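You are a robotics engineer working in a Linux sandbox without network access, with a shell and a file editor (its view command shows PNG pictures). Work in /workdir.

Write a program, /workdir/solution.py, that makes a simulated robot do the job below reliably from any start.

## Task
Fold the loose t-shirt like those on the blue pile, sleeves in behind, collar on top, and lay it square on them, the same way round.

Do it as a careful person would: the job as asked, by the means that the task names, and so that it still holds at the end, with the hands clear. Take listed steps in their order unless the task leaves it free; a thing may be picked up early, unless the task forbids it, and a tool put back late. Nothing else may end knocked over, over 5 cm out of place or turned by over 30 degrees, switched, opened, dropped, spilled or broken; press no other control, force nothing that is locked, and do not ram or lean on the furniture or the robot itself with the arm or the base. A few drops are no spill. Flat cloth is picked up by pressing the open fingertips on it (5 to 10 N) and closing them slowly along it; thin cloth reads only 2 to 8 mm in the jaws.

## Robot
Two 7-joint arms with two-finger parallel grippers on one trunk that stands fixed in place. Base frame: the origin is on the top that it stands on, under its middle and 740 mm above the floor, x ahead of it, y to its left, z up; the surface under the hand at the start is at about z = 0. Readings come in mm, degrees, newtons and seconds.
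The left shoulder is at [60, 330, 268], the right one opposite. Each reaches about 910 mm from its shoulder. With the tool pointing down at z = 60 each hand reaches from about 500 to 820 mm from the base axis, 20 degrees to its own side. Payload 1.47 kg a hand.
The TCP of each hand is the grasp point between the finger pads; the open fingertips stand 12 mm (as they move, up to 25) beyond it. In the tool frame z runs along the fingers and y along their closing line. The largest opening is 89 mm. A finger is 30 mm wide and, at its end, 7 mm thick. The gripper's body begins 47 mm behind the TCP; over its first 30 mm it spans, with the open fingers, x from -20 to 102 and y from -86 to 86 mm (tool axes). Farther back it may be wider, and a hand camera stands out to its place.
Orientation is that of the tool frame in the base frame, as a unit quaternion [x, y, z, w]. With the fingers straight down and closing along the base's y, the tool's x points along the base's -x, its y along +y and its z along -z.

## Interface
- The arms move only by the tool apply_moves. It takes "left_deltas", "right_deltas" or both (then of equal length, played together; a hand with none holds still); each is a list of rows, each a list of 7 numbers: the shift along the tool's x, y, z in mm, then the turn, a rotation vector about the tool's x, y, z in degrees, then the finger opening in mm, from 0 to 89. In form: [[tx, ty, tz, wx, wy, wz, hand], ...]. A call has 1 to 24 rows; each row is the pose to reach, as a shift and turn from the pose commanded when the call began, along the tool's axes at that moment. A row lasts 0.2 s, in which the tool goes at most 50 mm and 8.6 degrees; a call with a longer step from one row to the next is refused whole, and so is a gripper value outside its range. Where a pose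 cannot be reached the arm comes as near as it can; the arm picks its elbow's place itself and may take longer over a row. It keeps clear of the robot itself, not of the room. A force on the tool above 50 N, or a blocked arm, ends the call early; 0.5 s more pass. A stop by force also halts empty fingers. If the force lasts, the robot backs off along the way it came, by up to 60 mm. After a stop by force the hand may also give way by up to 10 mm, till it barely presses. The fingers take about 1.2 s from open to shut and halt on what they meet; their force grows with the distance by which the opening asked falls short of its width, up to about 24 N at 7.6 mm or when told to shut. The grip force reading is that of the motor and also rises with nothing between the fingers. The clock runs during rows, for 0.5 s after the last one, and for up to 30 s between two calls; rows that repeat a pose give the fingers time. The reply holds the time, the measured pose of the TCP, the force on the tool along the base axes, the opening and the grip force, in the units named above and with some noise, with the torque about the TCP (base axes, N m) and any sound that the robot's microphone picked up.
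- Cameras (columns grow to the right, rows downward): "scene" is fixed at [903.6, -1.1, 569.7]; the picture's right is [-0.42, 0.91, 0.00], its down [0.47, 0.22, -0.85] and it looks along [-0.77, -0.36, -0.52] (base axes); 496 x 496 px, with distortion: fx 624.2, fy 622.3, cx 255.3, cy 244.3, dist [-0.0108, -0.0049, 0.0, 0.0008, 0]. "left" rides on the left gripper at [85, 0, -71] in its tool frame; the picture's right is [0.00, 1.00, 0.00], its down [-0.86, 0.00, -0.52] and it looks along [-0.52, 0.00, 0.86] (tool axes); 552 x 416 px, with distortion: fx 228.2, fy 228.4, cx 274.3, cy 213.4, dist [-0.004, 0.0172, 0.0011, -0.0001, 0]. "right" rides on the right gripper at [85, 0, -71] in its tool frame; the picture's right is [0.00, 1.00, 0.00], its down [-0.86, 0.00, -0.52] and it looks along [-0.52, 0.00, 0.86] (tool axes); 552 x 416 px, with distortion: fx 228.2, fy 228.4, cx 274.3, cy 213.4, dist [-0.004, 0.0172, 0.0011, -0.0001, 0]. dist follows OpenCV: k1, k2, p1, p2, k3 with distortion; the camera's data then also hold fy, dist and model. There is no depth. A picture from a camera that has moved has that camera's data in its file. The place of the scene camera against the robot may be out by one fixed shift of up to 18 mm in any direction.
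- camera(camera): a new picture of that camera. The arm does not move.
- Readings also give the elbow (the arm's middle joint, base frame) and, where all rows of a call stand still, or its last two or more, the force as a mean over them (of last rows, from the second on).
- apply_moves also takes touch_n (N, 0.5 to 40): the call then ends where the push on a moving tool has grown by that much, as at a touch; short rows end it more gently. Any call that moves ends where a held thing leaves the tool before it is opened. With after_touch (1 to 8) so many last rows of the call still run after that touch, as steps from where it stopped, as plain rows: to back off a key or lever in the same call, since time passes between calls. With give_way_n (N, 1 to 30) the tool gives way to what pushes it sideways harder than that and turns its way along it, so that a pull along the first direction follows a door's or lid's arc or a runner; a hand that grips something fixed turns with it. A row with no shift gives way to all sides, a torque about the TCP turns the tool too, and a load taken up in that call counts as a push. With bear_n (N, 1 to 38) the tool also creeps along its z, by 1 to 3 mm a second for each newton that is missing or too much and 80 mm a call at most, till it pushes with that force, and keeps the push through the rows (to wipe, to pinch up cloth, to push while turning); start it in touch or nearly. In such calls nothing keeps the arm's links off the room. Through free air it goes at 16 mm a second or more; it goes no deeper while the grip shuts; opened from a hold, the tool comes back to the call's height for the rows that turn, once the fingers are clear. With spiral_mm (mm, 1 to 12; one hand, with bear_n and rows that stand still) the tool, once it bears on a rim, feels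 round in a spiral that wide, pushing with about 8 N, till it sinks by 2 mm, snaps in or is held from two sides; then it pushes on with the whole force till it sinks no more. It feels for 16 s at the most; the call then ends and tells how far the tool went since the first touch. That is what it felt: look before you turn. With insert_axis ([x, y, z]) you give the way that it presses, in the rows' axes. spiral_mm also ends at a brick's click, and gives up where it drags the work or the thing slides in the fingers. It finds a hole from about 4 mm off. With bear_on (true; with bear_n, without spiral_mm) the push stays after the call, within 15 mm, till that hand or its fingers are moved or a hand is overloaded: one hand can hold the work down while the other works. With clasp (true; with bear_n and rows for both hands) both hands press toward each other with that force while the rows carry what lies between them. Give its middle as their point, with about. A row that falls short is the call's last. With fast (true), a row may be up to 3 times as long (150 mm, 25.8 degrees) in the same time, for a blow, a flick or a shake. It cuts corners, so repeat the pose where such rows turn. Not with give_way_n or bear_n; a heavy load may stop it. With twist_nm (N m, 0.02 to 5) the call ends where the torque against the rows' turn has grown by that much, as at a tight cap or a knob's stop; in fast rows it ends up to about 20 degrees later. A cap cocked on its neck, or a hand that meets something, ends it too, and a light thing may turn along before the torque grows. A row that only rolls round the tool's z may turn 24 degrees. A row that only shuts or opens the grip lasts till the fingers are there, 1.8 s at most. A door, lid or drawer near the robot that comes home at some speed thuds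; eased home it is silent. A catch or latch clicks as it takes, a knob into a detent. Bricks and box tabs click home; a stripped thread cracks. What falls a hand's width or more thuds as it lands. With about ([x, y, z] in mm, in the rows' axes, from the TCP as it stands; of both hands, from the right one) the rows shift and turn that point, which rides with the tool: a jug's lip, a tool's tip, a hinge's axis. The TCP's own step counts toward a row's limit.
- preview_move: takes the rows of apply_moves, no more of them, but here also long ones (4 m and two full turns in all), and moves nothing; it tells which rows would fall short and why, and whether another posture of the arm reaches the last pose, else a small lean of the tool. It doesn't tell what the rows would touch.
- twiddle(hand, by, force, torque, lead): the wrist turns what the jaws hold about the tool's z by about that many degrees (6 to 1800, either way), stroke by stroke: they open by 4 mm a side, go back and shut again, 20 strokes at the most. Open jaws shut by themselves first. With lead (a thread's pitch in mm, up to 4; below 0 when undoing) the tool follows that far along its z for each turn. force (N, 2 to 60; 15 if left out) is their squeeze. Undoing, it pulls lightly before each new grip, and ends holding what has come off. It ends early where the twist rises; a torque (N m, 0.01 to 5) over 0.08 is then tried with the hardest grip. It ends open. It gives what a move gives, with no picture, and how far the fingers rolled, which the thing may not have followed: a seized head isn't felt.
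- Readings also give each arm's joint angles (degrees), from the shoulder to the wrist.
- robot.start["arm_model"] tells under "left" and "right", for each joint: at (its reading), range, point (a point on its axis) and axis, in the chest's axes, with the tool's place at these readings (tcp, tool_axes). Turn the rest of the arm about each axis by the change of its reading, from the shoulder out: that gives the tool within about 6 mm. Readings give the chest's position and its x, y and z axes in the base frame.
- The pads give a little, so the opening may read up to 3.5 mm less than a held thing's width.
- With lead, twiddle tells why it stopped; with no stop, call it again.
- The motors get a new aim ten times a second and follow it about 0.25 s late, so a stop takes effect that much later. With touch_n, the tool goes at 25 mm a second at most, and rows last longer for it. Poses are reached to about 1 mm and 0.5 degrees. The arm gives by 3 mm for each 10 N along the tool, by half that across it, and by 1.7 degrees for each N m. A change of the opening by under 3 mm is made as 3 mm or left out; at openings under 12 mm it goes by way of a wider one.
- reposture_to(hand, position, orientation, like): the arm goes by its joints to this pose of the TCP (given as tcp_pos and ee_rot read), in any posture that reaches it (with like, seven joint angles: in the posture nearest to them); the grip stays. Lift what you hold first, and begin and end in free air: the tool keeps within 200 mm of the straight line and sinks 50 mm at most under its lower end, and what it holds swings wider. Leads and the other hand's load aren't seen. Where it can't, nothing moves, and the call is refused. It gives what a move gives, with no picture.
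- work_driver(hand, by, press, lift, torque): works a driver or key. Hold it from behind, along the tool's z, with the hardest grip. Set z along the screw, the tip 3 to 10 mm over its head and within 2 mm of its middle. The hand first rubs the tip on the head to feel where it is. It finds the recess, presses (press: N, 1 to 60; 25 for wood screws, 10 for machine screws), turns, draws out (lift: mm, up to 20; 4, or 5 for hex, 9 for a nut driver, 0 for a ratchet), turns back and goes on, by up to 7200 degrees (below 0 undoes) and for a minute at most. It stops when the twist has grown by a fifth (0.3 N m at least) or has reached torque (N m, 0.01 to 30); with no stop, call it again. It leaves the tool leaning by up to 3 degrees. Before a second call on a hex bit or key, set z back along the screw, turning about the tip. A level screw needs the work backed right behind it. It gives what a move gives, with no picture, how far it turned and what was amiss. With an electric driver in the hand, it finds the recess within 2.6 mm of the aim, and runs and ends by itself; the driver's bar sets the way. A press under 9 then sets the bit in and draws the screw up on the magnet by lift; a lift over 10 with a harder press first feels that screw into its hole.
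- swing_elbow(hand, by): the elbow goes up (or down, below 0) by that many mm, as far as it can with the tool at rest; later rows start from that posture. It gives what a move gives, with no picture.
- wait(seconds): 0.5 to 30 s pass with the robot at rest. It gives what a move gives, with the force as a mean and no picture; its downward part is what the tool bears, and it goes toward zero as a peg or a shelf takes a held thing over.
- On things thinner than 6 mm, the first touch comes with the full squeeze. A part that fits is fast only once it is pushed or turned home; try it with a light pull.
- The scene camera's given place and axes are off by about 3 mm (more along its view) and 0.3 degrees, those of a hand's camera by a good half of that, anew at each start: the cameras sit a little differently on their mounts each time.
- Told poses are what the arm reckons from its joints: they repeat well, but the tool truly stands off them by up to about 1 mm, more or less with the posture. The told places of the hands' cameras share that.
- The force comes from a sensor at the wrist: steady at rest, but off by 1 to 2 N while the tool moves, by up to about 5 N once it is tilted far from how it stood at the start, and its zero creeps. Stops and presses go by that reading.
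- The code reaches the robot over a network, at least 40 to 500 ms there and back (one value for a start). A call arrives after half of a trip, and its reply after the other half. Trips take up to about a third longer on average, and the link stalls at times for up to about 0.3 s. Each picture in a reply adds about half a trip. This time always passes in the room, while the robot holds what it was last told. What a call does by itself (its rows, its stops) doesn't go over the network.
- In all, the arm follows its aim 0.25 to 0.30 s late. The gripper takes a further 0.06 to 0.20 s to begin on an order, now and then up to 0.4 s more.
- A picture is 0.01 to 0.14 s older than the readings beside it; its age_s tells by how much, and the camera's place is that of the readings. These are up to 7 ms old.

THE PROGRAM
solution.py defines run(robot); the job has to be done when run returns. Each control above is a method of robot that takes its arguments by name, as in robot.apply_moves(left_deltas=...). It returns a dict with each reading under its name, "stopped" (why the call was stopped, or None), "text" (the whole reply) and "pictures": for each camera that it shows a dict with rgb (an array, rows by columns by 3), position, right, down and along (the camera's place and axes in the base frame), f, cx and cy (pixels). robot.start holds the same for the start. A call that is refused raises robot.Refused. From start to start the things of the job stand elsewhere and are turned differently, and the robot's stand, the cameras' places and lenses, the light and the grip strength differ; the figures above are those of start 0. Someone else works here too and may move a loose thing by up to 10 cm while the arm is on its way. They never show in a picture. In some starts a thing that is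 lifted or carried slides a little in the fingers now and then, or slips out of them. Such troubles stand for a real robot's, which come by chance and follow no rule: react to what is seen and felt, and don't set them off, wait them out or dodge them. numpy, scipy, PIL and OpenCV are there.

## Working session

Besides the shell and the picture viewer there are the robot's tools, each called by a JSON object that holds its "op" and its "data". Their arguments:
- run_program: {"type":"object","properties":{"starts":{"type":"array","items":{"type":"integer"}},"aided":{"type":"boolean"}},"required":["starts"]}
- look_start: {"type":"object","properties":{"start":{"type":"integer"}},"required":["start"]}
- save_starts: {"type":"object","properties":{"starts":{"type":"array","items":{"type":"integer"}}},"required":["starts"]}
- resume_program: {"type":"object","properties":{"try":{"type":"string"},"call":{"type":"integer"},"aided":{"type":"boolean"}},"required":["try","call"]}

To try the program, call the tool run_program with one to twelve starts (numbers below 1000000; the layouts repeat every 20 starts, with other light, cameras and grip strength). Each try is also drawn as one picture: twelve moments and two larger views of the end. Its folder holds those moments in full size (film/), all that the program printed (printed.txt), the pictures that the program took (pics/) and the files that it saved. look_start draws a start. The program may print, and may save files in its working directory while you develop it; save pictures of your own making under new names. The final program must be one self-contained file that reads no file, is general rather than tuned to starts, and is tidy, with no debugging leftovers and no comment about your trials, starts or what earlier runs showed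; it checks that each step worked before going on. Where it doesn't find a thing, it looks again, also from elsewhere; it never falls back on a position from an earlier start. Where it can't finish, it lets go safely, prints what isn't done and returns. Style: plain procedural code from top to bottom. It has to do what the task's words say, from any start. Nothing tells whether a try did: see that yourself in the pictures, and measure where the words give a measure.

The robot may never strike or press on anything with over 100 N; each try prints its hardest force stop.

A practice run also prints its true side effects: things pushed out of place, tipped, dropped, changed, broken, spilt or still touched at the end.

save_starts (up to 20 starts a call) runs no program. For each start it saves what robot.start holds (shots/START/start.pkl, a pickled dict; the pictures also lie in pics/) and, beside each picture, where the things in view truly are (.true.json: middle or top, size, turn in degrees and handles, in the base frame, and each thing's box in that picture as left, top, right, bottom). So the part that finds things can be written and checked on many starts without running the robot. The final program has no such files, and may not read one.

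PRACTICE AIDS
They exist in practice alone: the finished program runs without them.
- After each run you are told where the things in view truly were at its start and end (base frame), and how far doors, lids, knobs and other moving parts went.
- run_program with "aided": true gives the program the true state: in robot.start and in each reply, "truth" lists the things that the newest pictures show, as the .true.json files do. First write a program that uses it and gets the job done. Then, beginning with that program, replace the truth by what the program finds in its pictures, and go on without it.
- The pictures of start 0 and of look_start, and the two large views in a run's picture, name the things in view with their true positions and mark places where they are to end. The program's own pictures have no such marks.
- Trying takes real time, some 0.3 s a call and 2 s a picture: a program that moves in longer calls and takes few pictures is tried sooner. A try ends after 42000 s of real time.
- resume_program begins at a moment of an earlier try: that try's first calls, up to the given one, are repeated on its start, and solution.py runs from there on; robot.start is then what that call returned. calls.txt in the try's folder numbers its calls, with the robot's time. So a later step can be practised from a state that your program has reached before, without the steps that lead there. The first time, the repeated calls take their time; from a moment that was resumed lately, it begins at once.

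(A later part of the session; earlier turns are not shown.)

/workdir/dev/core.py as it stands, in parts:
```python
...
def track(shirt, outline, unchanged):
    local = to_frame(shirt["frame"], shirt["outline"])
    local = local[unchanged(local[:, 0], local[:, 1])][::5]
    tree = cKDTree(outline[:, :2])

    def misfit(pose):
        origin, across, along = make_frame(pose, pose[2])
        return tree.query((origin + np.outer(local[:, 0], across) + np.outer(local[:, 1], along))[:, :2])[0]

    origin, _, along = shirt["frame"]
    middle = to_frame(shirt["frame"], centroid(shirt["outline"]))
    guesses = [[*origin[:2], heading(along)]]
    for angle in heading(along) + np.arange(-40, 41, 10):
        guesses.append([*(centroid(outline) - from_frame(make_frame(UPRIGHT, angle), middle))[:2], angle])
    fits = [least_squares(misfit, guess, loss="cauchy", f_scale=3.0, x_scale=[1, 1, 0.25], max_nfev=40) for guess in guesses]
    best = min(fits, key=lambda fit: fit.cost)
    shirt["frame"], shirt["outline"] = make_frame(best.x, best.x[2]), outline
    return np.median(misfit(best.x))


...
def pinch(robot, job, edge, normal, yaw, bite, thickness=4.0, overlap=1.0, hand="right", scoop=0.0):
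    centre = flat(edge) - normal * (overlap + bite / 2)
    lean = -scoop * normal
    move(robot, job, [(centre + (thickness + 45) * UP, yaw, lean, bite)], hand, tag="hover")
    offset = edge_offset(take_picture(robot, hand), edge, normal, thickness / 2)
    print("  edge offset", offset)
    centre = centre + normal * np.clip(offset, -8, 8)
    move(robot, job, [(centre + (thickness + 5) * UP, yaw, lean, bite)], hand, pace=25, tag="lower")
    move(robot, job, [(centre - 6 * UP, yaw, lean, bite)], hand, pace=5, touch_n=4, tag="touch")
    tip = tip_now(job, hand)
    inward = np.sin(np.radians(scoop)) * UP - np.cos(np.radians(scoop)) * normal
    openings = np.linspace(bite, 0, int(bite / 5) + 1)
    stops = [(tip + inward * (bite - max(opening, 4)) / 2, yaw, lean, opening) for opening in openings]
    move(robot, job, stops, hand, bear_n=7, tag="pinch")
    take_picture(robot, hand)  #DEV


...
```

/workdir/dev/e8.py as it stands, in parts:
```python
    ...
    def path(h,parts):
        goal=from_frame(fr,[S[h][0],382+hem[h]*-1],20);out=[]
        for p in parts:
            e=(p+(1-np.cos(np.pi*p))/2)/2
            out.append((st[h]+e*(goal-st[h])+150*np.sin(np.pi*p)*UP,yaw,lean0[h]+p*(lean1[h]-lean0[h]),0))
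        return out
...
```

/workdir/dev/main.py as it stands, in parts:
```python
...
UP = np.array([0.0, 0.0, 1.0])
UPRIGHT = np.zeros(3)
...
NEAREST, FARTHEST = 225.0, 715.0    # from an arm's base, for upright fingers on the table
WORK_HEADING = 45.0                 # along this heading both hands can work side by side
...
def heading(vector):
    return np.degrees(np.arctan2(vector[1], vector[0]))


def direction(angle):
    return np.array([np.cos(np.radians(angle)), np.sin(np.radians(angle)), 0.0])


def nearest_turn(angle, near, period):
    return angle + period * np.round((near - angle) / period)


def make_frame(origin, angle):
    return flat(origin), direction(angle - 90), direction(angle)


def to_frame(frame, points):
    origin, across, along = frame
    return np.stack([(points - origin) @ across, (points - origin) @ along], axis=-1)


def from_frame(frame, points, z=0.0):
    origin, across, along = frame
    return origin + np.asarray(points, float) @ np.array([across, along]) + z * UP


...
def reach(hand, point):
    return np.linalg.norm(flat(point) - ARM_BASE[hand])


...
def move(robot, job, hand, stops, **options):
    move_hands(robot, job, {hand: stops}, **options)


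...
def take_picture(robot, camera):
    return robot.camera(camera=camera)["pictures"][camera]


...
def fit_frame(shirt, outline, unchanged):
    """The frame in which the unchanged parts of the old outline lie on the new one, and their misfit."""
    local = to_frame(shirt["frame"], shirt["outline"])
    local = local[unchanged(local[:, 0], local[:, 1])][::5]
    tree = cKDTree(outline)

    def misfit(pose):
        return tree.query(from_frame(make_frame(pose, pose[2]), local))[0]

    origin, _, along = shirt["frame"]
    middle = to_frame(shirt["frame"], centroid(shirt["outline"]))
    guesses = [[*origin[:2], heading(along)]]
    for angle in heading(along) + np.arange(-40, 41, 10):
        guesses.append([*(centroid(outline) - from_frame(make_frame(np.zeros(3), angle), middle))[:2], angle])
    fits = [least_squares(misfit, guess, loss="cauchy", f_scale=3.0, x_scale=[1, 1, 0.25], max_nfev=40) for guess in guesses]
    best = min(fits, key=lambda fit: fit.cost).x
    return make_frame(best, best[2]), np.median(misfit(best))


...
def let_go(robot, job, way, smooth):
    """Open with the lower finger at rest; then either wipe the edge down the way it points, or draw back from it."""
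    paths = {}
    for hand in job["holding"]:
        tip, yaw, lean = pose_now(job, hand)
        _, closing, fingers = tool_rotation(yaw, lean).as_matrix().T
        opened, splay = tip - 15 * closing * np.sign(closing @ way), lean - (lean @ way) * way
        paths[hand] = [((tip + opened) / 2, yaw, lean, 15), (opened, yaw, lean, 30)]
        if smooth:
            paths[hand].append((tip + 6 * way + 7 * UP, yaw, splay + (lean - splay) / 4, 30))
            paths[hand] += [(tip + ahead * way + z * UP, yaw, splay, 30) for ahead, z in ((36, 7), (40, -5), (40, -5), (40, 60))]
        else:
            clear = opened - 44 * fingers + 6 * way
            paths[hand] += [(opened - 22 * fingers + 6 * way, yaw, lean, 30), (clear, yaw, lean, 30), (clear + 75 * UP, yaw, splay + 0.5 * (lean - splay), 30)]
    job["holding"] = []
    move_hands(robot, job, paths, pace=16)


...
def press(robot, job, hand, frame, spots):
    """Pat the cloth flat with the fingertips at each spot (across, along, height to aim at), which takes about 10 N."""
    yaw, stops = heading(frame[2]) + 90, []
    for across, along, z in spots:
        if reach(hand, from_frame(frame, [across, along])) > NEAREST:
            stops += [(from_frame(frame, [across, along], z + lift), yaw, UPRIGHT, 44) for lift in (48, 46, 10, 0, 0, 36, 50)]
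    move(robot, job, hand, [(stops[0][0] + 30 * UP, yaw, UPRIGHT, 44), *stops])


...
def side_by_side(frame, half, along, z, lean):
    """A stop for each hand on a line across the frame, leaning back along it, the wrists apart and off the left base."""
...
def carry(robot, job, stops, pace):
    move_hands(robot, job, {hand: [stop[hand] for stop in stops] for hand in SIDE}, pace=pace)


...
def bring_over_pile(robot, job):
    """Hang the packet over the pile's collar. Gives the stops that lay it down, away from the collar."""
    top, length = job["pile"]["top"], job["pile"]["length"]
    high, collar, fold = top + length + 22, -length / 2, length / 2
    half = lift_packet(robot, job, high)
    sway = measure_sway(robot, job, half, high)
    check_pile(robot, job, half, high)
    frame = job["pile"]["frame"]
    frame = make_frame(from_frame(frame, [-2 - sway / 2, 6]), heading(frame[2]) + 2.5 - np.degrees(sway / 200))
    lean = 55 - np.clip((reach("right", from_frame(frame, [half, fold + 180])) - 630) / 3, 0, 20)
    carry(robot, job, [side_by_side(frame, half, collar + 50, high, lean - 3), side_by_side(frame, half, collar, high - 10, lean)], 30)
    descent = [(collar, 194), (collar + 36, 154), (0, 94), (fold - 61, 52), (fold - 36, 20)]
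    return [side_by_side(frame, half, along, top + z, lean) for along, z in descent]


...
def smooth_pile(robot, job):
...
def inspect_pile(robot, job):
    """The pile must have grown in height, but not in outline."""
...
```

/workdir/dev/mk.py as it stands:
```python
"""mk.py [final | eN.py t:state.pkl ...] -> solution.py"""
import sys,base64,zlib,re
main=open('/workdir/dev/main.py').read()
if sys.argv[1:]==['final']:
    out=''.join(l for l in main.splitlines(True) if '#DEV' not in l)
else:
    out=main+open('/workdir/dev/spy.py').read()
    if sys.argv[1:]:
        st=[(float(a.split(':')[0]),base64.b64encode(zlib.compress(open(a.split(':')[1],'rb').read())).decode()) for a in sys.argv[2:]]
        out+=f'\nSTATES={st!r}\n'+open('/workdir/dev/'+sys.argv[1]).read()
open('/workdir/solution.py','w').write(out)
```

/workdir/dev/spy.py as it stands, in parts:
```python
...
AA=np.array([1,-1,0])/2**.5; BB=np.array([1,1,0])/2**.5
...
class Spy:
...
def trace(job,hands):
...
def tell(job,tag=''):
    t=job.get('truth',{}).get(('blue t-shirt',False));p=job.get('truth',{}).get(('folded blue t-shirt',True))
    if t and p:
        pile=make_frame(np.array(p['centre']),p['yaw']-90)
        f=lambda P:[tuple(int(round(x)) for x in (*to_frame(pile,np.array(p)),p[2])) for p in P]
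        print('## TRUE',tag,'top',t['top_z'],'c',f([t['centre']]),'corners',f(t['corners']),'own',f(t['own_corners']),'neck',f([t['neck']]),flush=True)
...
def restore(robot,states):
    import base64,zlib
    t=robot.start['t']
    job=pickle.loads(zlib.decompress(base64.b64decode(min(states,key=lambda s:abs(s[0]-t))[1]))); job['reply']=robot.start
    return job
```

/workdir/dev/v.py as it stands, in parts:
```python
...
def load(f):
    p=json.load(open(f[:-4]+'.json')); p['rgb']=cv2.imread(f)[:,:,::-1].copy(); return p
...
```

View /workdir/dev/v.png

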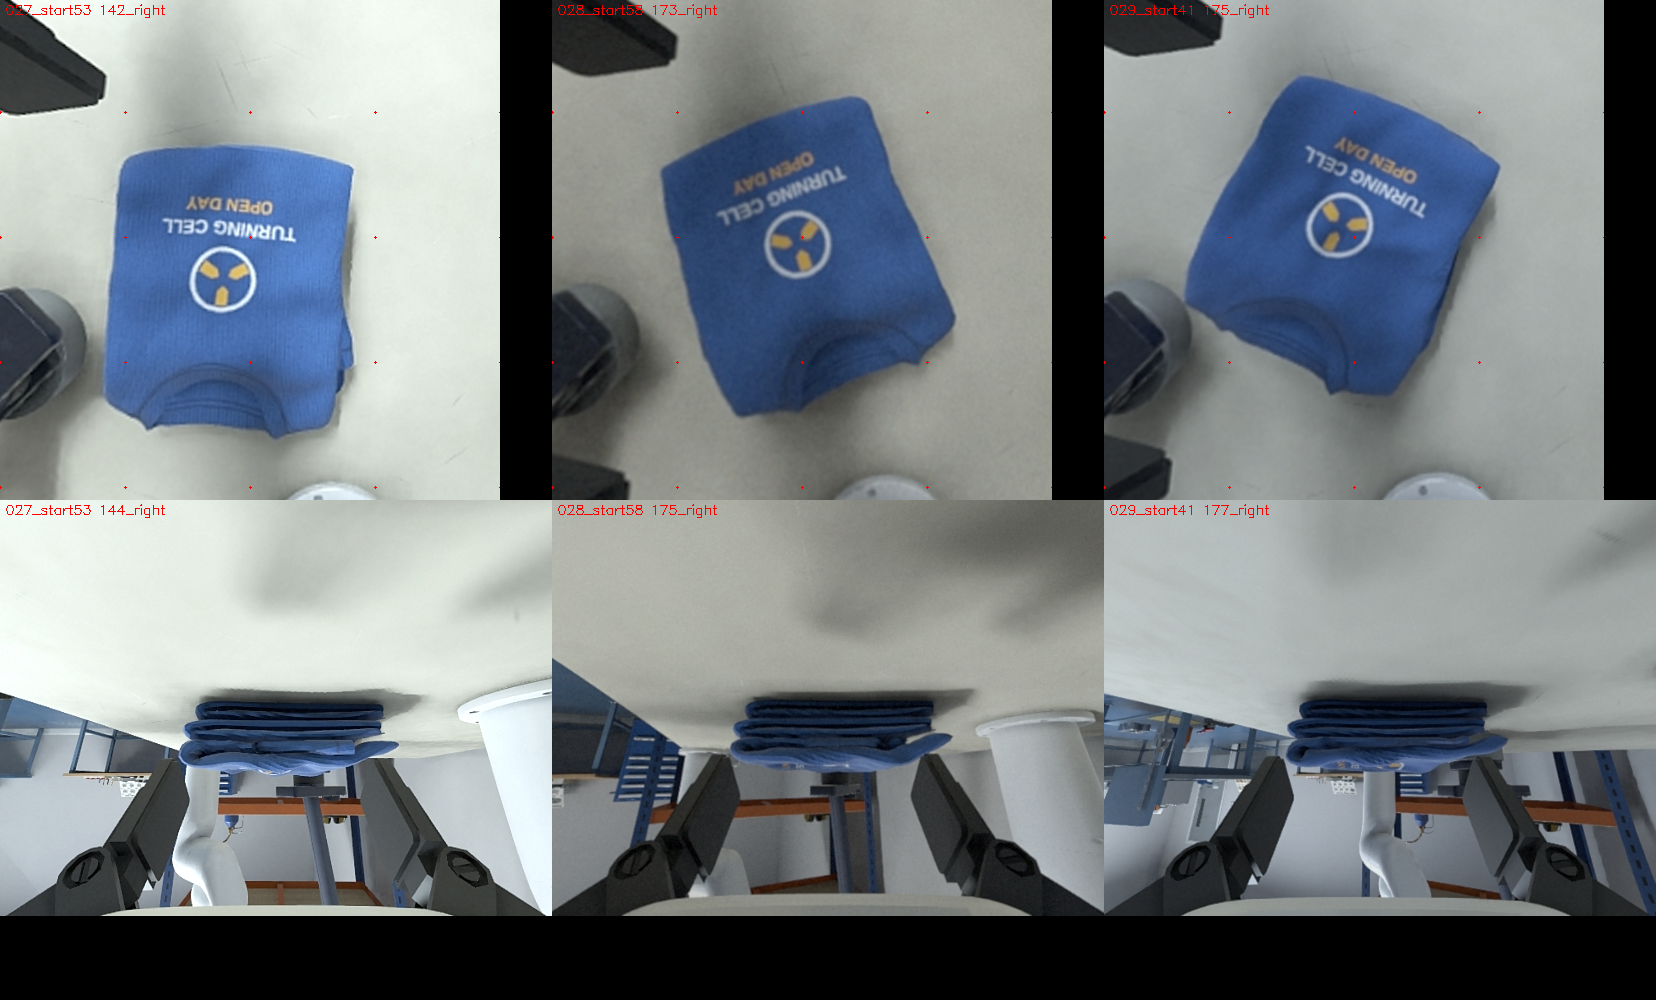

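```bash
cd /workdir && python3 - <<'EOF'
s=open('dev/main.py').read()
def rep(a,b,n=1):
    global s
    assert s.count(a)==n,(a,s.count(a))
    s=s.replace(a,b)
rep('''    frame = make_frame(from_frame(job["pile"]["frame"], [-4 - sway / 2, 6]), heading(job["pile"]["frame"][2]) + 1 - np.degrees(sway / 200))
''','''    frame = job["pile"]["frame"]
    frame = make_frame(from_frame(frame, [-2 - sway / 2, 6]), heading(frame[2]) + 2.5 - np.degrees(sway / 200))
''')
rep("make_frame(UPRIGHT, angle)","make_frame(np.zeros(3), angle)")
open('dev/main.py','w').write(s)
EOF
python3 dev/mk.py final; awk 'length>125{print FILENAME":"NR": "length": "$0}' solution.py
```

```text
solution.py:128: 126:         turn = max(np.hypot(ahead[hand][1] - last[hand][1], np.linalg.norm(ahead[hand][2] - last[hand][2])) for hand in paths)
solution.py:249: 136:     normal = direction(nearest_turn(heading(np.linalg.svd(points - points.mean(axis=0), full_matrices=False)[2][1]), WORK_HEADING, 180))
solution.py:432: 131:     covered = cv2.fillPoly(np.zeros(grid.shape[:2], np.uint8), [(job["shirt"]["outline"] - grid[0, 0])[:, :2].astype(np.int32)], 1)
solution.py:453: 134:     stops = [(tip + inward * (bite - max(opening, 4)) / 2, yaw, lean, opening) for opening in np.linspace(bite, 0, int(bite / 5) + 1)]
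solution.py:479: 129:             paths[hand] += [(tip + ahead * way + z * UP, yaw, splay, 30) for ahead, z in ((36, 7), (40, -5), (40, -5), (40, 60))]
solution.py:482: 159:             paths[hand] += [(opened - 22 * fingers + 6 * way, yaw, lean, 30), (clear, yaw, lean, 30), (clear + 75 * UP, yaw, splay + 0.5 * (lean - splay), 30)]
solution.py:504: 126:             stops += [(from_frame(frame, [across, along], z + lift), yaw, UPRIGHT, 44) for lift in (48, 46, 10, 0, 0, 36, 50)]
solution.py:710: 144:     carry(robot, job, [side_by_side(job["home"][0], half, along, z, lean) for along, z, lean in ((10, 80, 0), (35, 190, 5), (35, high, 5))], 22)
solution.py:745: 127:         descent = [(150, high)] * int(high > 200) + [(along, z) for along, z in ((150, 200), (100, 130), (45, 65)) if z < high]
solution.py:762: 135:     carry(robot, job, [side_by_side(frame, half, collar + 50, high, lean - 3), side_by_side(frame, half, collar, high - 10, lean)], 30)
solution.py:808: 132:     overhang = (np.abs(to_frame(before["frame"], after["outline"])).max(axis=0) - [before["width"] / 2, before["length"] / 2]).max()
```

```bash
cd /workdir && python3 - <<'EOF'
s=open('dev/main.py').read()
def rep(a,b,n=1):
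    global s
    assert s.count(a)==n,(a,s.count(a))
    s=s.replace(a,b)
rep('''        turn = max(np.hypot(ahead[hand][1] - last[hand][1], np.linalg.norm(ahead[hand][2] - last[hand][2])) for hand in paths)
''','''        turn = max(np.linalg.norm(np.hstack(ahead[hand][1:3]) - np.hstack(last[hand][1:3])) for hand in paths)
''')
rep('''    normal = direction(nearest_turn(heading(np.linalg.svd(points - points.mean(axis=0), full_matrices=False)[2][1]), WORK_HEADING, 180))
''','''    normal = np.linalg.svd(points - points.mean(axis=0), full_matrices=False)[2][1]
    normal = direction(nearest_turn(heading(normal), WORK_HEADING, 180))
''')
rep('''    covered = cv2.fillPoly(np.zeros(grid.shape[:2], np.uint8), [(job["shirt"]["outline"] - grid[0, 0])[:, :2].astype(np.int32)], 1)
''','''    outline = (job["shirt"]["outline"] - grid[0, 0])[:, :2].astype(np.int32)
    covered = cv2.fillPoly(np.zeros(grid.shape[:2], np.uint8), [outline], 1)
''')
rep('''    stops = [(tip + inward * (bite - max(opening, 4)) / 2, yaw, lean, opening) for opening in np.linspace(bite, 0, int(bite / 5) + 1)]
''','''    openings = np.linspace(bite, 0, int(bite / 5) + 1)
    stops = [(tip + inward * (bite - max(opening, 4)) / 2, yaw, lean, opening) for opening in openings]
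''')
rep('''            paths[hand].append((tip + 6 * way + 7 * UP, yaw, splay + (lean - splay) / 4, 30))
            paths[hand] += [(tip + ahead * way + z * UP, yaw, splay, 30) for ahead, z in ((36, 7), (40, -5), (40, -5), (40, 60))]
''','''            wipe = [tip + ahead * way + z * UP for ahead, z in ((36, 7), (40, -5), (40, -5), (40, 60))]
            paths[hand] += [(tip + 6 * way + 7 * UP, yaw, splay + (lean - splay) / 4, 30),
                            *[(place, yaw, splay, 30) for place in wipe]]
''')
rep('''            paths[hand] += [(opened - 22 * fingers + 6 * way, yaw, lean, 30), (clear, yaw, lean, 30), (clear + 75 * UP, yaw, splay + 0.5 * (lean - splay), 30)]
''','''            paths[hand] += [(clear + 22 * fingers, yaw, lean, 30), (clear, yaw, lean, 30),
                            (clear + 75 * UP, yaw, (lean + splay) / 2, 30)]
''')
rep('''        if reach(hand, from_frame(frame, [across, along])) > NEAREST:
            stops += [(from_frame(frame, [across, along], z + lift), yaw, UPRIGHT, 44) for lift in (48, 46, 10, 0, 0, 36, 50)]
''','''        spot = from_frame(frame, [across, along], z)
        if reach(hand, spot) > NEAREST:
            stops += [(spot + lift * UP, yaw, UPRIGHT, 44) for lift in (48, 46, 10, 0, 0, 36, 50)]
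''')
rep('''    carry(robot, job, [side_by_side(job["home"][0], half, along, z, lean) for along, z, lean in ((10, 80, 0), (35, 190, 5), (35, high, 5))], 22)
''','''    ascent = [(10, 80, 0), (35, 190, 5), (35, high, 5)]
    carry(robot, job, [side_by_side(job["home"][0], half, along, z, lean) for along, z, lean in ascent], 22)
''')
rep('''        descent = [(150, high)] * int(high > 200) + [(along, z) for along, z in ((150, 200), (100, 130), (45, 65)) if z < high]
''','''        descent = [(150, high)] if high > 200 else []
        descent += [(along, z) for along, z in ((150, 200), (100, 130), (45, 65)) if z < high]
''')
rep('''    carry(robot, job, [side_by_side(frame, half, collar + 50, high, lean - 3), side_by_side(frame, half, collar, high - 10, lean)], 30)
''','''    carry(robot, job, [side_by_side(frame, half, collar + 50, high, lean - 3),
                       side_by_side(frame, half, collar, high - 10, lean)], 30)
''')
rep('''    overhang = (np.abs(to_frame(before["frame"], after["outline"])).max(axis=0) - [before["width"] / 2, before["length"] / 2]).max()
''','''    extent = np.abs(to_frame(before["frame"], after["outline"])).max(axis=0)
    overhang = max(extent[0] - before["width"] / 2, extent[1] - before["length"] / 2)
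''')
open('dev/main.py','w').write(s)
EOF
python3 dev/mk.py final; awk 'length>125{print FILENAME":"NR": "length}' solution.py; grep -nE "DEV|trace\(|describe|save\(|Spy|finale" solution.py; python3 - <<'EOF'
import ast,builtins
src=open('/workdir/solution.py').read();t=ast.parse(src)
top={n.name for n in t.body if isinstance(n,(ast.FunctionDef,ast.ClassDef))}|{x.id for n in t.body if isinstance(n,ast.Assign) for tg in n.targets for x in ast.walk(tg) if isinstance(x,ast.Name)}|{(a.asname or a.name) for n in t.body if isinstance(n,(ast.Import,ast.ImportFrom)) for a in n.names}
used={x.id for x in ast.walk(t) if isinstance(x,ast.Name) and isinstance(x.ctx,ast.Load)}
print('unused top',top-used)
for f in t.body:
    if isinstance(f,ast.FunctionDef):
        st={x.id for x in ast.walk(f) if isinstance(x,ast.Name) and isinstance(x.ctx,ast.Store)}|{x.arg for x in ast.walk(f) if isinstance(x,ast.arg)}|{x.name for x in ast.walk(f) if isinstance(x,(ast.FunctionDef,ast.ExceptHandler)) and x is not f and x.name}
        ld={x.id for x in ast.walk(f) if isinstance(x,ast.Name) and isinstance(x.ctx,ast.Load)}
        if st-ld-{'_'}: print(f.name,'unused',st-ld-{'_'})
        if ld-st-top-set(dir(builtins)): print(f.name,'UNDEFINED',ld-st-top-set(dir(builtins)))
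EOF
cp solution.py dev/final_030.py
```

```text
unused top {'run'}
make_strip unused {'across'}
bring_within_reach unused {'across'}
fold_in_half unused {'across'}
lay_on_pile unused {'across'}
get_ready unused {'across'}
```

{"op": "run_program", "data": {"starts": [100,103,106,109,112,115]}}

```text
start 100: the program ran to its end; ended at 343 s after 140 calls; force stops 0; side effects: none; picture: runs/030_start100/film.png
truly, at the start (base frame, mm): blue t-shirt middle [471.0, -385.0, 2.0], its own corners (two of the hem, then the upper outer ends) [[465.0, -670.0, 2.0], [198.0, -471.0, 2.0], [337.0, -142.0, 3.0], [741.0, -445.0, 3.0]], the middle of its top edge [592.0, -223.0, 2.0], 100% lying open; folded blue t-shirt middle [166.0, -94.0, 31.0], turned 136.0 degrees; folded blue t-shirt middle [152.0, -97.0, 10.0], turned 134.0 degrees
truly, at the end (base frame, mm): blue t-shirt middle [170.0, -85.0, 52.0], its own corners (two of the hem, then the upper outer ends) [[160.0, -181.0, 47.0], [75.0, -120.0, 46.0], [157.0, -144.0, 47.0], [102.0, -77.0, 61.0]], the middle of its top edge [82.0, -162.0, 43.0], 30% lying open; folded blue t-shirt middle [167.0, -93.0, 31.0], turned 136.0 degrees; folded blue t-shirt middle [154.0, -96.0, 10.0], turned 134.0 degrees
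Looking again: the right hand holds no cloth
Done: the shirt lies folded on the pile, at most 13 mm over its edges.

start 103: the program ran to its end; ended at 306 s after 141 calls; force stops 0; side effects: show tee is still touched; picture: runs/030_start103/film.png
truly, at the start (base frame, mm): blue t-shirt middle [444.0, -403.0, 2.0], its own corners (two of the hem, then the upper outer ends) [[441.0, -688.0, 2.0], [173.0, -491.0, 2.0], [309.0, -161.0, 3.0], [716.0, -460.0, 3.0]], the middle of its top edge [565.0, -240.0, 2.0], 100% lying open; folded blue t-shirt middle [159.0, -115.0, 31.0], turned 116.0 degrees; folded blue t-shirt middle [149.0, -114.0, 10.0], turned 113.0 degrees
truly, at the end (base frame, mm): blue t-shirt middle [159.0, -98.0, 52.0], its own corners (two of the hem, then the upper outer ends) [[93.0, -178.0, 47.0], [50.0, -81.0, 45.0], [124.0, -147.0, 49.0], [105.0, -78.0, 55.0]], the middle of its top edge [50.0, -135.0, 43.0], 29% lying open; folded blue t-shirt middle [153.0, -105.0, 31.0], turned 112.0 degrees; folded blue t-shirt middle [144.0, -104.0, 10.0], turned 110.0 degrees
Looking again: the right hand holds no cloth
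Stopped: the shirt lies askew on the pile, 33 mm over its edge. Not done: the last check.

start 106: the program ran to its end; ended at 263 s after 121 calls; force stops 0; side effects: none; picture: runs/030_start106/film.png
truly, at the start (base frame, mm): blue t-shirt middle [476.0, -437.0, 2.0], its own corners (two of the hem, then the upper outer ends) [[360.0, -697.0, 2.0], [192.0, -410.0, 2.0], [448.0, -161.0, 3.0], [703.0, -597.0, 3.0]], the middle of its top edge [651.0, -334.0, 2.0], 100% lying open; folded blue t-shirt middle [220.0, -66.0, 31.0], turned 152.0 degrees; folded blue t-shirt middle [211.0, -75.0, 10.0], turned 149.0 degrees
truly, at the end (base frame, mm): blue t-shirt middle [229.0, -63.0, 53.0], its own corners (two of the hem, then the upper outer ends) [[236.0, -146.0, 43.0], [136.0, -114.0, 47.0], [231.0, -130.0, 54.0], [170.0, -77.0, 60.0]], the middle of its top edge [188.0, -180.0, 41.0], 30% lying open; folded blue t-shirt middle [220.0, -66.0, 31.0], turned 152.0 degrees; folded blue t-shirt middle [211.0, -75.0, 10.0], turned 149.0 degrees
Done: the shirt lies folded on the pile, at most 20 mm over its edges.

start 109: the program ran to its end; ended at 302 s after 115 calls; force stops 0; side effects: none; picture: runs/030_start109/film.png
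truly, at the start (base frame, mm): blue t-shirt middle [484.0, -398.0, 2.0], its own corners (two of the hem, then the upper outer ends) [[409.0, -673.0, 2.0], [200.0, -414.0, 2.0], [415.0, -129.0, 3.0], [732.0, -522.0, 3.0]], the middle of its top edge [642.0, -270.0, 2.0], 100% lying open; folded blue t-shirt middle [209.0, -87.0, 31.0], turned 123.0 degrees; folded blue t-shirt middle [194.0, -83.0, 10.0], turned 120.0 degrees
truly, at the end (base frame, mm): blue t-shirt middle [226.0, -82.0, 53.0], its own corners (two of the hem, then the upper outer ends) [[188.0, -152.0, 50.0], [120.0, -63.0, 50.0], [203.0, -129.0, 50.0], [170.0, -91.0, 52.0]], the middle of its top edge [120.0, -139.0, 43.0], 30% lying open; folded blue t-shirt middle [209.0, -87.0, 31.0], turned 123.0 degrees; folded blue t-shirt middle [194.0, -83.0, 10.0], turned 120.0 degrees
Done: the shirt lies folded on the pile, at most 12 mm over its edges.

start 112: the program ran to its end; ended at 305 s after 121 calls; force stops 0; side effects: none; picture: runs/030_start112/film.png
truly, at the start (base frame, mm): blue t-shirt middle [469.0, -439.0, 2.0], its own corners (two of the hem, then the upper outer ends) [[390.0, -713.0, 2.0], [184.0, -452.0, 2.0], [402.0, -170.0, 3.0], [715.0, -566.0, 3.0]], the middle of its top edge [628.0, -313.0, 2.0], 100% lying open; folded blue t-shirt middle [244.0, -24.0, 31.0], turned 142.0 degrees; folded blue t-shirt middle [233.0, -33.0, 10.0], turned 140.0 degrees
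truly, at the end (base frame, mm): blue t-shirt middle [245.0, -28.0, 54.0], its own corners (two of the hem, then the upper outer ends) [[238.0, -103.0, 43.0], [154.0, -72.0, 44.0], [252.0, -89.0, 52.0], [191.0, -54.0, 59.0]], the middle of its top edge [167.0, -119.0, 24.0], 28% lying open; folded blue t-shirt middle [244.0, -25.0, 31.0], turned 142.0 degrees; folded blue t-shirt middle [233.0, -33.0, 10.0], turned 139.0 degrees
Done: the shirt lies folded on the pile, at most 5 mm over its edges.

start 115: the program ran to its end; ended at 289 s after 125 calls; force stops 0; side effects: none; picture: runs/030_start115/film.png
truly, at the start (base frame, mm): blue t-shirt middle [492.0, -379.0, 2.0], its own corners (two of the hem, then the upper outer ends) [[487.0, -665.0, 2.0], [220.0, -466.0, 2.0], [357.0, -137.0, 3.0], [763.0, -438.0, 3.0]], the middle of its top edge [612.0, -217.0, 2.0], 100% lying open; folded blue t-shirt middle [196.0, -85.0, 31.0], turned 134.0 degrees; folded blue t-shirt middle [182.0, -86.0, 10.0], turned 131.0 degrees
truly, at the end (base frame, mm): blue t-shirt middle [207.0, -84.0, 53.0], its own corners (two of the hem, then the upper outer ends) [[180.0, -160.0, 47.0], [105.0, -122.0, 48.0], [193.0, -144.0, 56.0], [150.0, -99.0, 54.0]], the middle of its top edge [127.0, -171.0, 43.0], 29% lying open; folded blue t-shirt middle [196.0, -85.0, 31.0], turned 134.0 degrees; folded blue t-shirt middle [182.0, -86.0, 10.0], turned 131.0 degrees
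Done: the shirt lies folded on the pile, at most 11 mm over its edges.
```

```bash
cd /workdir && python3 dev/w.py 030_100:pR-1 030_103:pR-1 030_106:pR-1 030_109:pR-1 030_112:pR-1 030_115:pR-1 cols=3; tail -32 runs/030_start103/calls.txt | tr '\n' ';'; ls runs/030_start103/film runs/030_start103/pics | grep png | tr '\n' ' '
```

```text
110 237.1 s camera;111 240.1 s reposture_to;112 241.5 s apply_moves;113 241.7 s camera;114 242.8 s apply_moves;115 244.3 s apply_moves;116 247.4 s apply_moves;117 251.2 s apply_moves;118 253.3 s apply_moves;119 253.4 s camera;120 255.3 s apply_moves;121 257.1 s apply_moves;122 259.6 s apply_moves;123 264.0 s apply_moves;124 264.1 s camera;125 266.6 s apply_moves;126 266.7 s camera;127 270.0 s apply_moves;128 275.1 s apply_moves;129 277.9 s apply_moves;130 280.5 s reposture_to;131 281.4 s apply_moves;132 286.8 s apply_moves;133 292.3 s apply_moves;134 294.2 s apply_moves;135 296.4 s apply_moves;136 297.9 s apply_moves;137 300.1 s reposture_to;138 303.4 s reposture_to;139 303.5 s camera;140 305.6 s reposture_to;141 305.8 s camera;00_0s.png 01_20s.png 02_38s.png 03_56s.png 04_75s.png 05_94s.png 06_120s.png 07_149s.png 08_176s.png 09_216s.png 10_260s.png 11_306s.png 000_left.png 000_right.png 000_scene.png 004_right.png 006_right.png 009_right.png 011_right.png 014_right.png 016_right.png 027_right.png 030_right.png 040_right.png 042_right.png 053_right.png 055_right.png 066_right.png 075_right.png 077_right.png 088_right.png 098_right.png 107_right.png 110_right.png 117_left.png 129_right.png 139_right.png 142_right.png 149_left.png 155_right.png 157_right.png 172_right.png 174_right.png 
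```

View /workdir/dev/v.png

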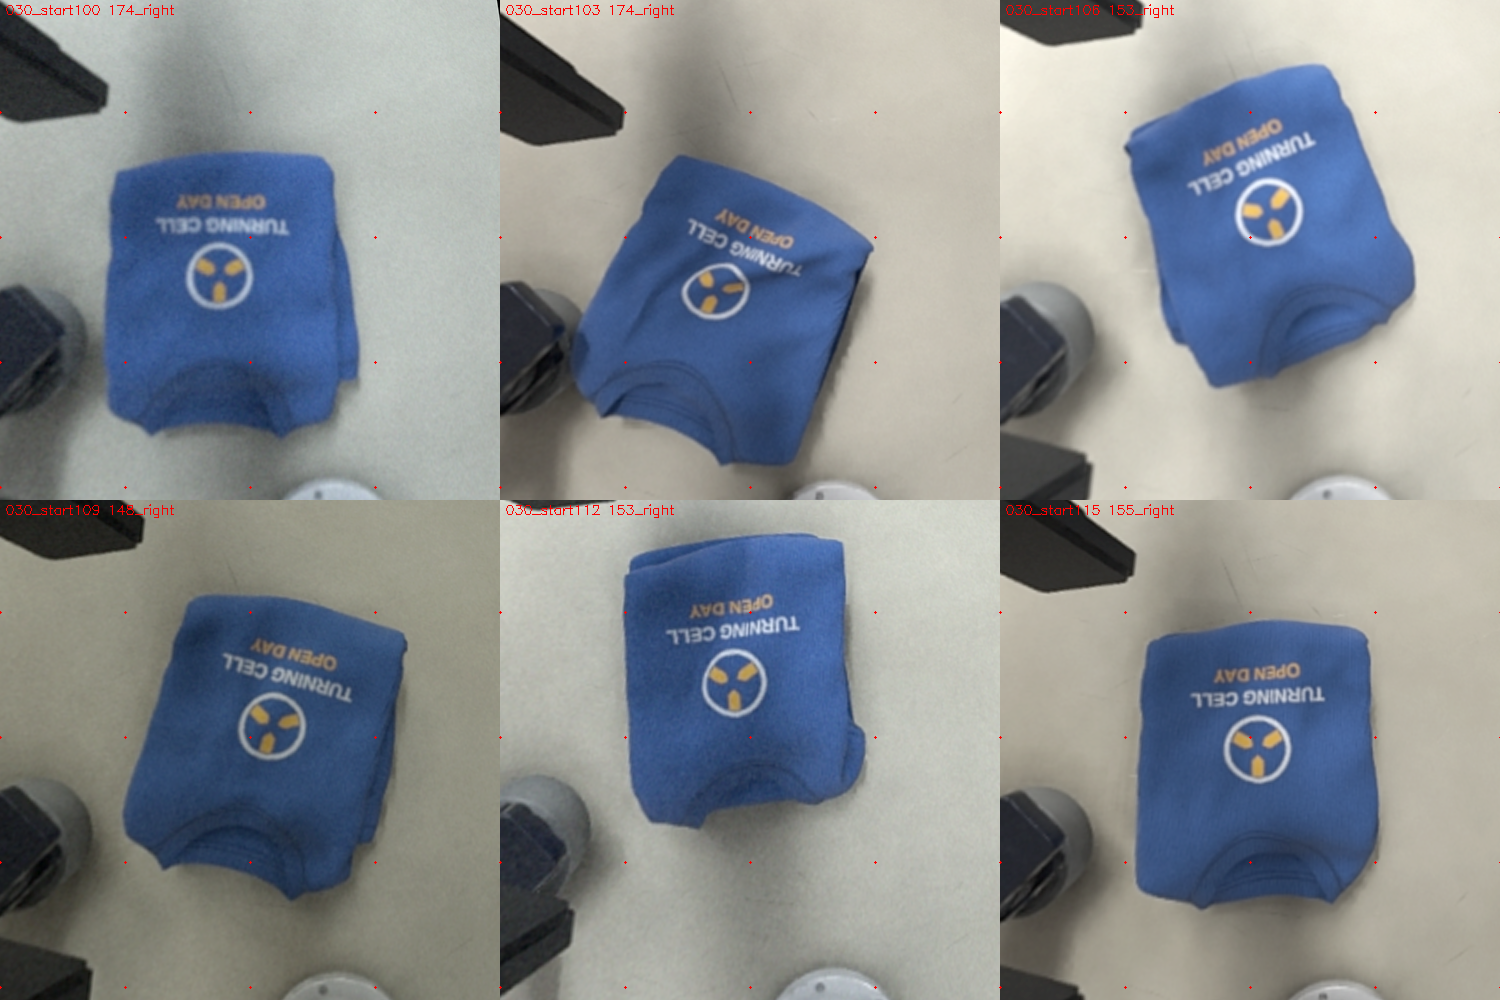

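View /workdir/runs/030_start103/film.png

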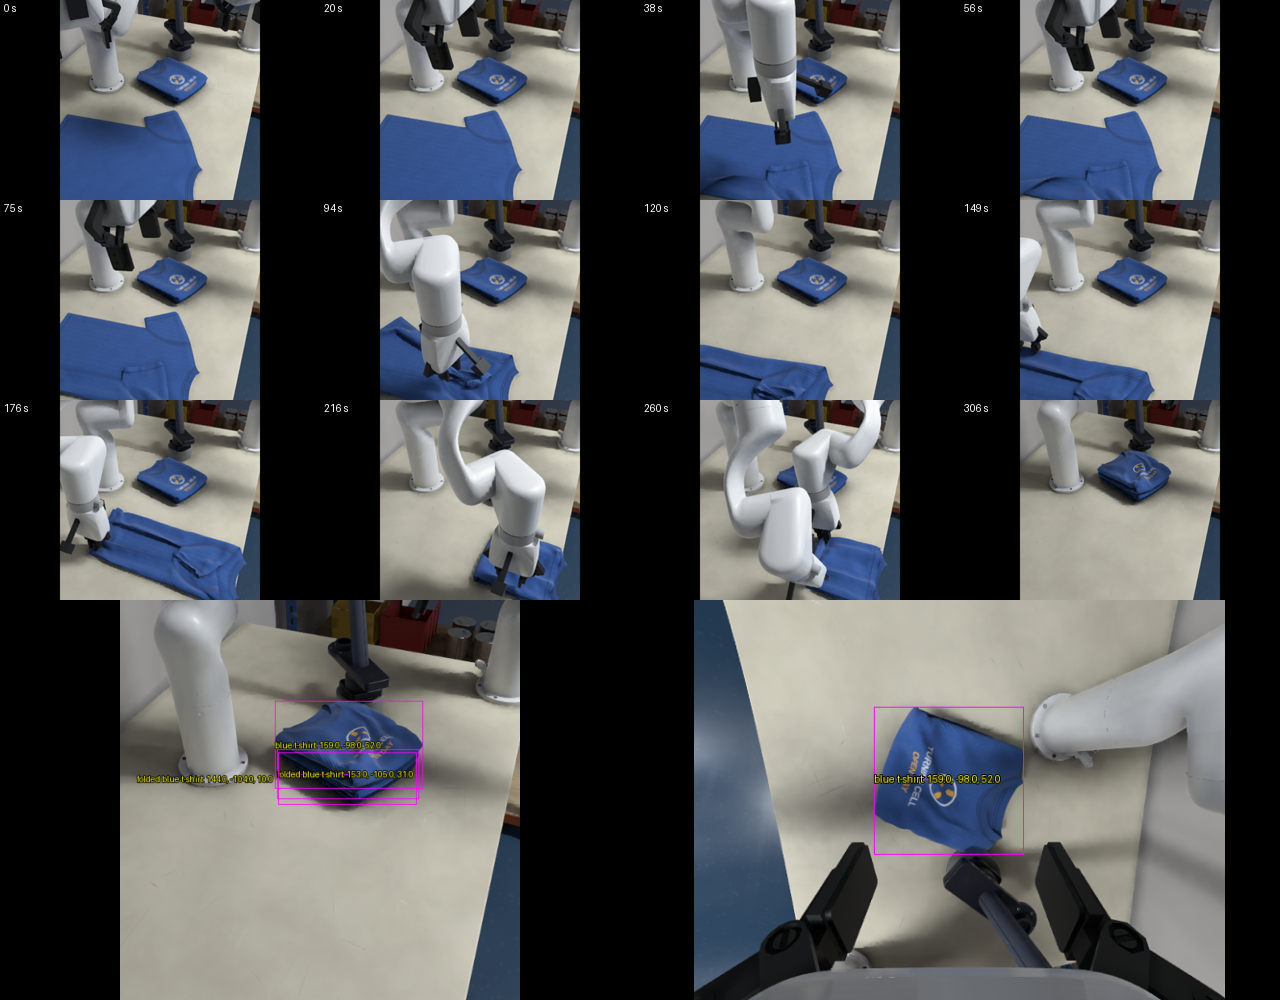

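```bash
cd /workdir && python3 dev/w.py 030_100:zR-9 030_103:zR-9 030_106:zR-9 030_109:zR-9 030_112:zR-9 030_115:zR-9 030_100:zR-6 030_103:zR-6 030_106:zR-6 030_109:zR-6 030_112:zR-6 030_115:zR-6 cols=6 s=0.65 && python3 - <<'EOF'
import cv2
im=cv2.imread('/workdir/dev/v.png');print(im.shape)
EOF
cat > dev/state.py <<'EOF'
"""state.py rundir -> dev/state.pkl with the table edge and the pile, from a final build's pictures"""
import sys,glob,pickle,numpy as np
sys.path.insert(0,'/workdir/dev')
from v import load
ns={};exec(''.join(l for l in open('/workdir/dev/main.py') if '#DEV' not in l),ns)
def pic(f):
    p=load(f)
    for k in('position','right','down','along','dist'): p[k]=np.array(p[k])
    return p
def state(d):
    R=[pic(f) for f in sorted(glob.glob(d+'/pics/*_right.png'))[1:6]]
    job={'holding':[],'home':None}
    job['table_edge']=ns['find_table_edge'](R[0],ns['ARM_BASE']['right']+420*ns['direction'](-10))
    spot=ns['ARM_BASE']['right']+300*ns['direction'](60)
    spot=ns['measure_pile'](job,R[1],spot,30)['frame'][0]
    job['pile']=ns['measure_pile'](job,R[3],spot,ns['top_height'](R[2:4],spot))
    return job
if __name__=='__main__':
    job=state(sys.argv[1]);pickle.dump(job,open('/workdir/dev/state.pkl','wb'));print({k:v for k,v in job['pile'].items() if k!='outline'})
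EOF
python3 dev/state.py runs/030_start103
cat > dev/e19.py <<'EOF'
def press(robot, job, hand, frame, spots):
    yaw = heading(frame[2]) + 90
    for across, along, z in spots:
        spot = from_frame(frame, [across, along], z)
        print('spot',round(spot@AA),round(spot@BB),z)
        move(robot,job,hand,[(spot + lift * UP, yaw, UPRIGHT, 44) for lift in (48, 46, 10, 0)])
        print(job['reply']['text'][-300:] if 'short' in job['reply']['text'] else '')
        move(robot,job,hand,[(spot + lift * UP, yaw, UPRIGHT, 44) for lift in (36, 50)])
        take_picture(robot,'scene');tell(job);print(job['truth'].get(('folded blue t-shirt',True))['centre'])
def run(robot):
    job=restore(robot,STATES);robot=Spy(robot,job)
    trace(job,['left','right'])
    take_picture(robot,'scene');tell(job);print(job['truth'].get(('folded blue t-shirt',True))['centre'])
    smooth_pile(robot,job)
    inspect_pile(robot,job)
EOF
python3 dev/mk.py e19.py 278:dev/state.pkl
```

```text
(1010, 3030, 3)
{'frame': (array([ 162.51413021, -112.92416327,    0.        ]), array([ 0.43581799, -0.90003482,  0.        ]), array([0.90003482, 0.43581799, 0.        ])), 'width': np.float64(177.591955475411), 'length': np.float64(216.80573933549516), 'fill': np.float64(0.9326946727542635), 'top': 30.0}
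```

View /workdir/dev/v.png

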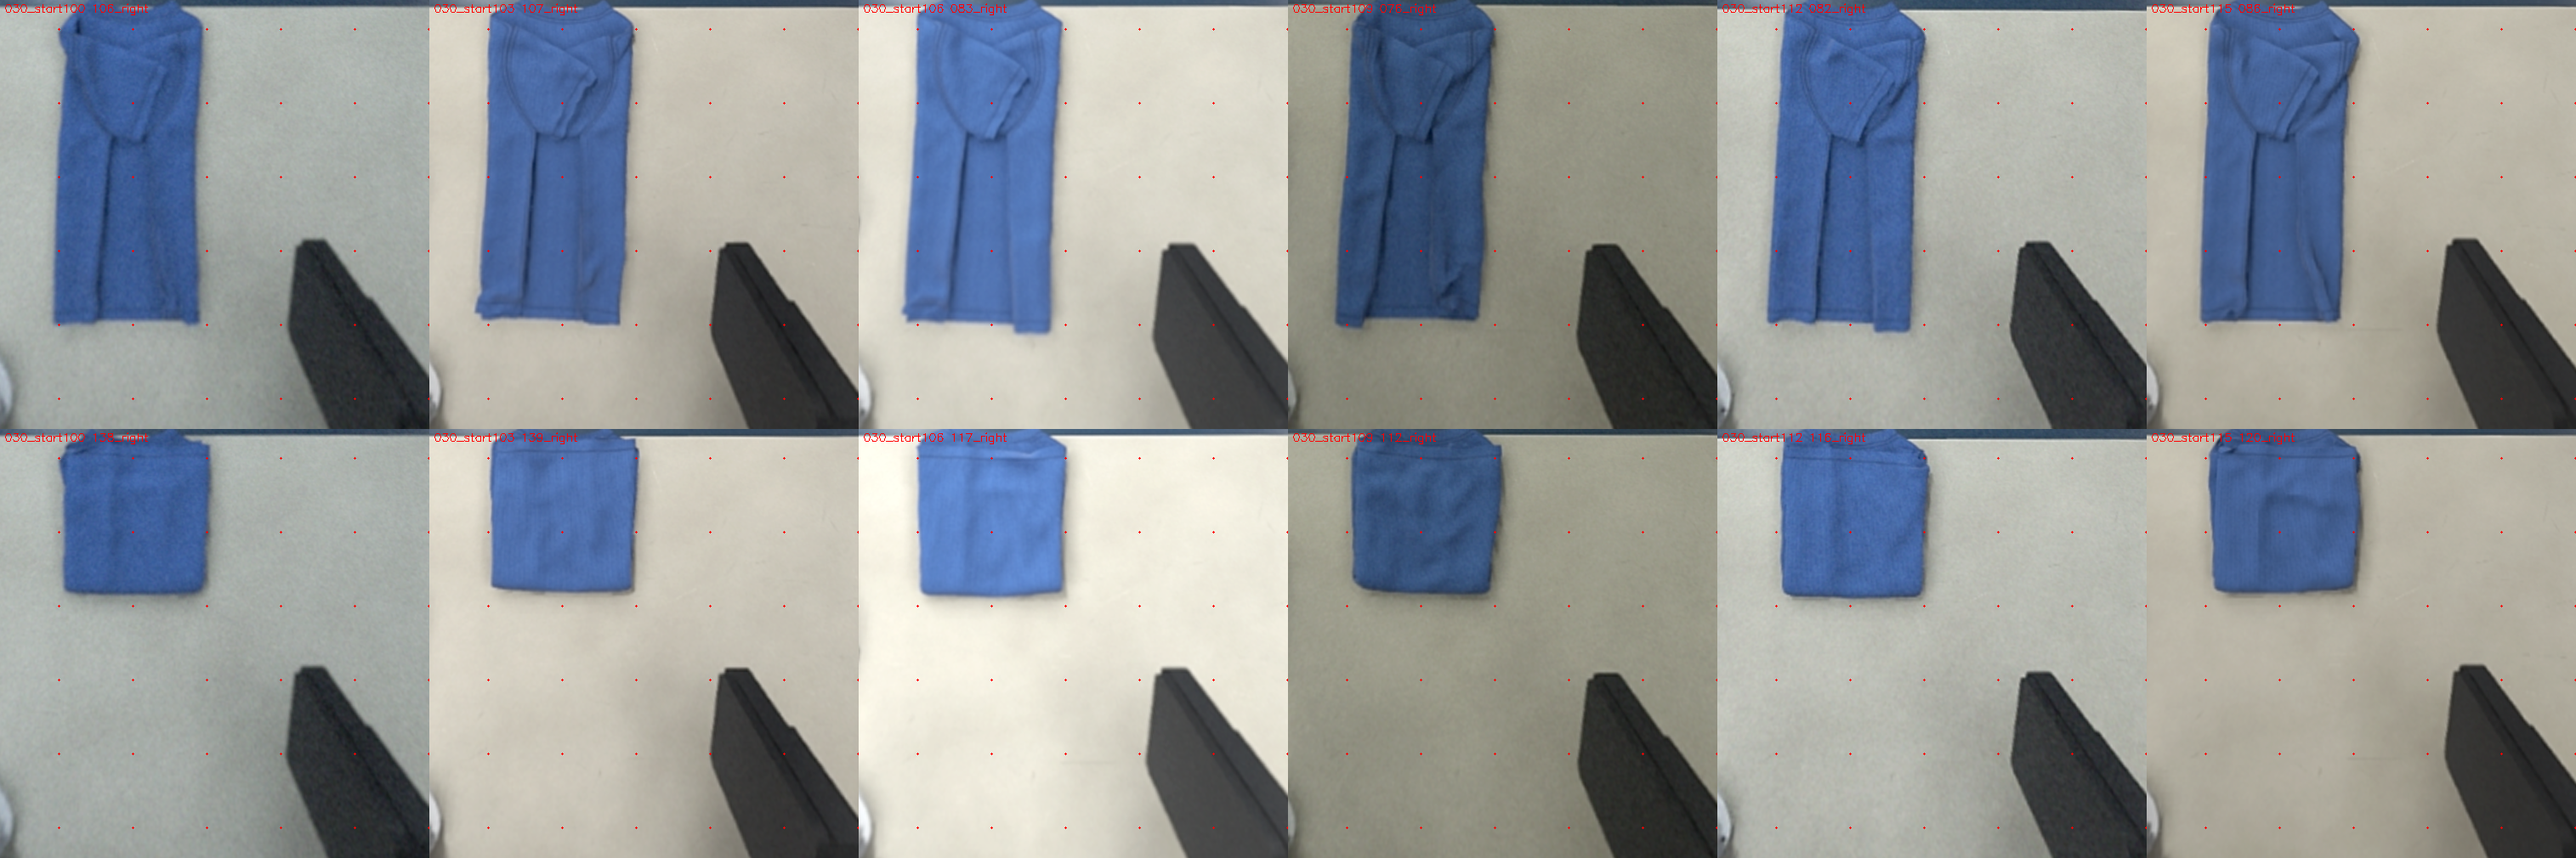

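{"op": "resume_program", "data": {"try": "030_start103", "call": 129, "aided": true}}

```text
start 103: the program ran to its end; ended at 322 s after 41 calls; force stops 0; side effects: none; picture: runs/031_start103/film.png
truly, at the start (base frame, mm): blue t-shirt middle [444.0, -403.0, 2.0], its own corners (two of the hem, then the upper outer ends) [[441.0, -688.0, 2.0], [173.0, -491.0, 2.0], [309.0, -161.0, 3.0], [716.0, -460.0, 3.0]], the middle of its top edge [565.0, -240.0, 2.0], 100% lying open; folded blue t-shirt middle [159.0, -115.0, 31.0], turned 116.0 degrees; folded blue t-shirt middle [149.0, -114.0, 10.0], turned 113.0 degrees
truly, at the end (base frame, mm): blue t-shirt middle [170.0, -113.0, 52.0], its own corners (two of the hem, then the upper outer ends) [[107.0, -193.0, 49.0], [60.0, -104.0, 45.0], [135.0, -162.0, 49.0], [115.0, -98.0, 59.0]], the middle of its top edge [68.0, -167.0, 43.0], 29% lying open; folded blue t-shirt middle [161.0, -115.0, 31.0], turned 115.0 degrees; folded blue t-shirt middle [150.0, -114.0, 10.0], turned 113.0 degrees
5.0, 31.0]
spot 236 -34 44.0
 27 press         t=306.9 l (240,-22,90.6) Fz=0.0 w=44.0 gf=0.0 q=[45, 22, 38, 113, -17, 51, 27] eb=244  left hand out of reach, approached as far as the arm can: row 2 (row 2: the arm would meet the other arm; short by 13.0 mm and 0.0
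ipper_width: 88.3
right_grip_force: 0.0
right_joint angles: [-5.4, -28.3, 0.2, 124.4, 0.2, 84.0, 39.8]
right_elbow: [-32.0, -321.0, 551.0]
left joints allow a turn about the tool's z of: [70.0, -160.0]
chest position: [0.1, -0.0, 268.0]
chest axes: [[1.0, 0.0, 0.0], [0.0, 1.0, 0.0], [0.0, 0.0, 1.0]]
 28 press         t=307.8 l (240,-22,90.5) Fz=-0.2 w=44.0 gf=0.0 q=[45, 22, 38, 113, -17, 51, 27] eb=244  left hand out of reach, approached as far as the arm can: row 1 (row 1: the arm would meet the other arm; short by 16.0 mm and 0.0
## TRUE  top 75.0 c [(2, 9, 52)] corners [(90, 99, 56), (-86, 105, 51), (-92, -95, 50), (104, -88, 49)] own [(47, -81, 50), (-53, -85, 46), (32, -43, 50), (-35, -33, 59)] neck [(7, -104, 43)]
[161.0, -115.0, 31.0]
spot 178 -14 44.0
 30 press         t=309.6 l (178,-13,47.2) Fz=8.0 w=44.4 gf=0.8 q=[45, 18, 38, 127, -18, 40, 32] eb=242  

 31 press         t=310.7 l (177,-13,90.8) Fz=0.3 w=44.0 gf=0.0 q=[42, 11, 42, 126, -10, 45, 26] eb=246  
## TRUE  top 75.0 c [(2, 9, 52)] corners [(90, 99, 56), (-86, 105, 52), (-90, -96, 51), (106, -88, 49)] own [(48, -82, 49), (-52, -85, 46), (32, -43, 49), (-34, -34, 59)] neck [(8, -104, 43)]
[161.0, -115.0, 31.0]
spot 119 7 44.0
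 33 press         t=312.6 l (120,6,47.3) Fz=10.0 w=44.8 gf=1.2 q=[41, 7, 44, 140, -9, 35, 28] eb=243  

 34 press         t=313.6 l (119,7,90.5) Fz=0.4 w=44.0 gf=0.0 q=[40, -2, 46, 139, 3, 43, 19] eb=240  
## TRUE  top 75.0 c [(2, 9, 52)] corners [(90, 99, 57), (-86, 105, 51), (-92, -97, 50), (106, -88, 49)] own [(48, -82, 49), (-53, -87, 45), (32, -43, 49), (-35, -35, 59)] neck [(8, -106, 43)]
[161.0, -115.0, 31.0]
 36 take_posture  t=315.4 l (105,127,170.5) Fz=0.2 w=88.8 gf=0.1 q=[40, -29, 29, 146, 16, 60, -6] eb=242  
 37 take_posture  t=317.7 l (65,487,319.9) Fz=0.2 w=88.8 gf=0.0 q=[6, -28, 0, 124, 0, 84, -40] eb=217  
 38 take_posture  t=320.2 r (169,195,290.2) Fz=0.3 w=88.3 gf=0.1 q=[66, 2, 3, 100, -13, 98, 115] eb=-134  
 40 take_posture  t=321.6 r (170,80,289.8) Fz=0.3 w=88.3 gf=0.0 q=[56, -19, 18, 120, -7, 97, 116] eb=-243  
## packet (197.9,35.1) hd=26.4 190x225 fill=0.92 top=54.0 edge=44.9,330.8 true pile (195.2,32.5) hd=25.0
Done: the shirt lies folded on the pile, at most 14 mm over its edges.
```

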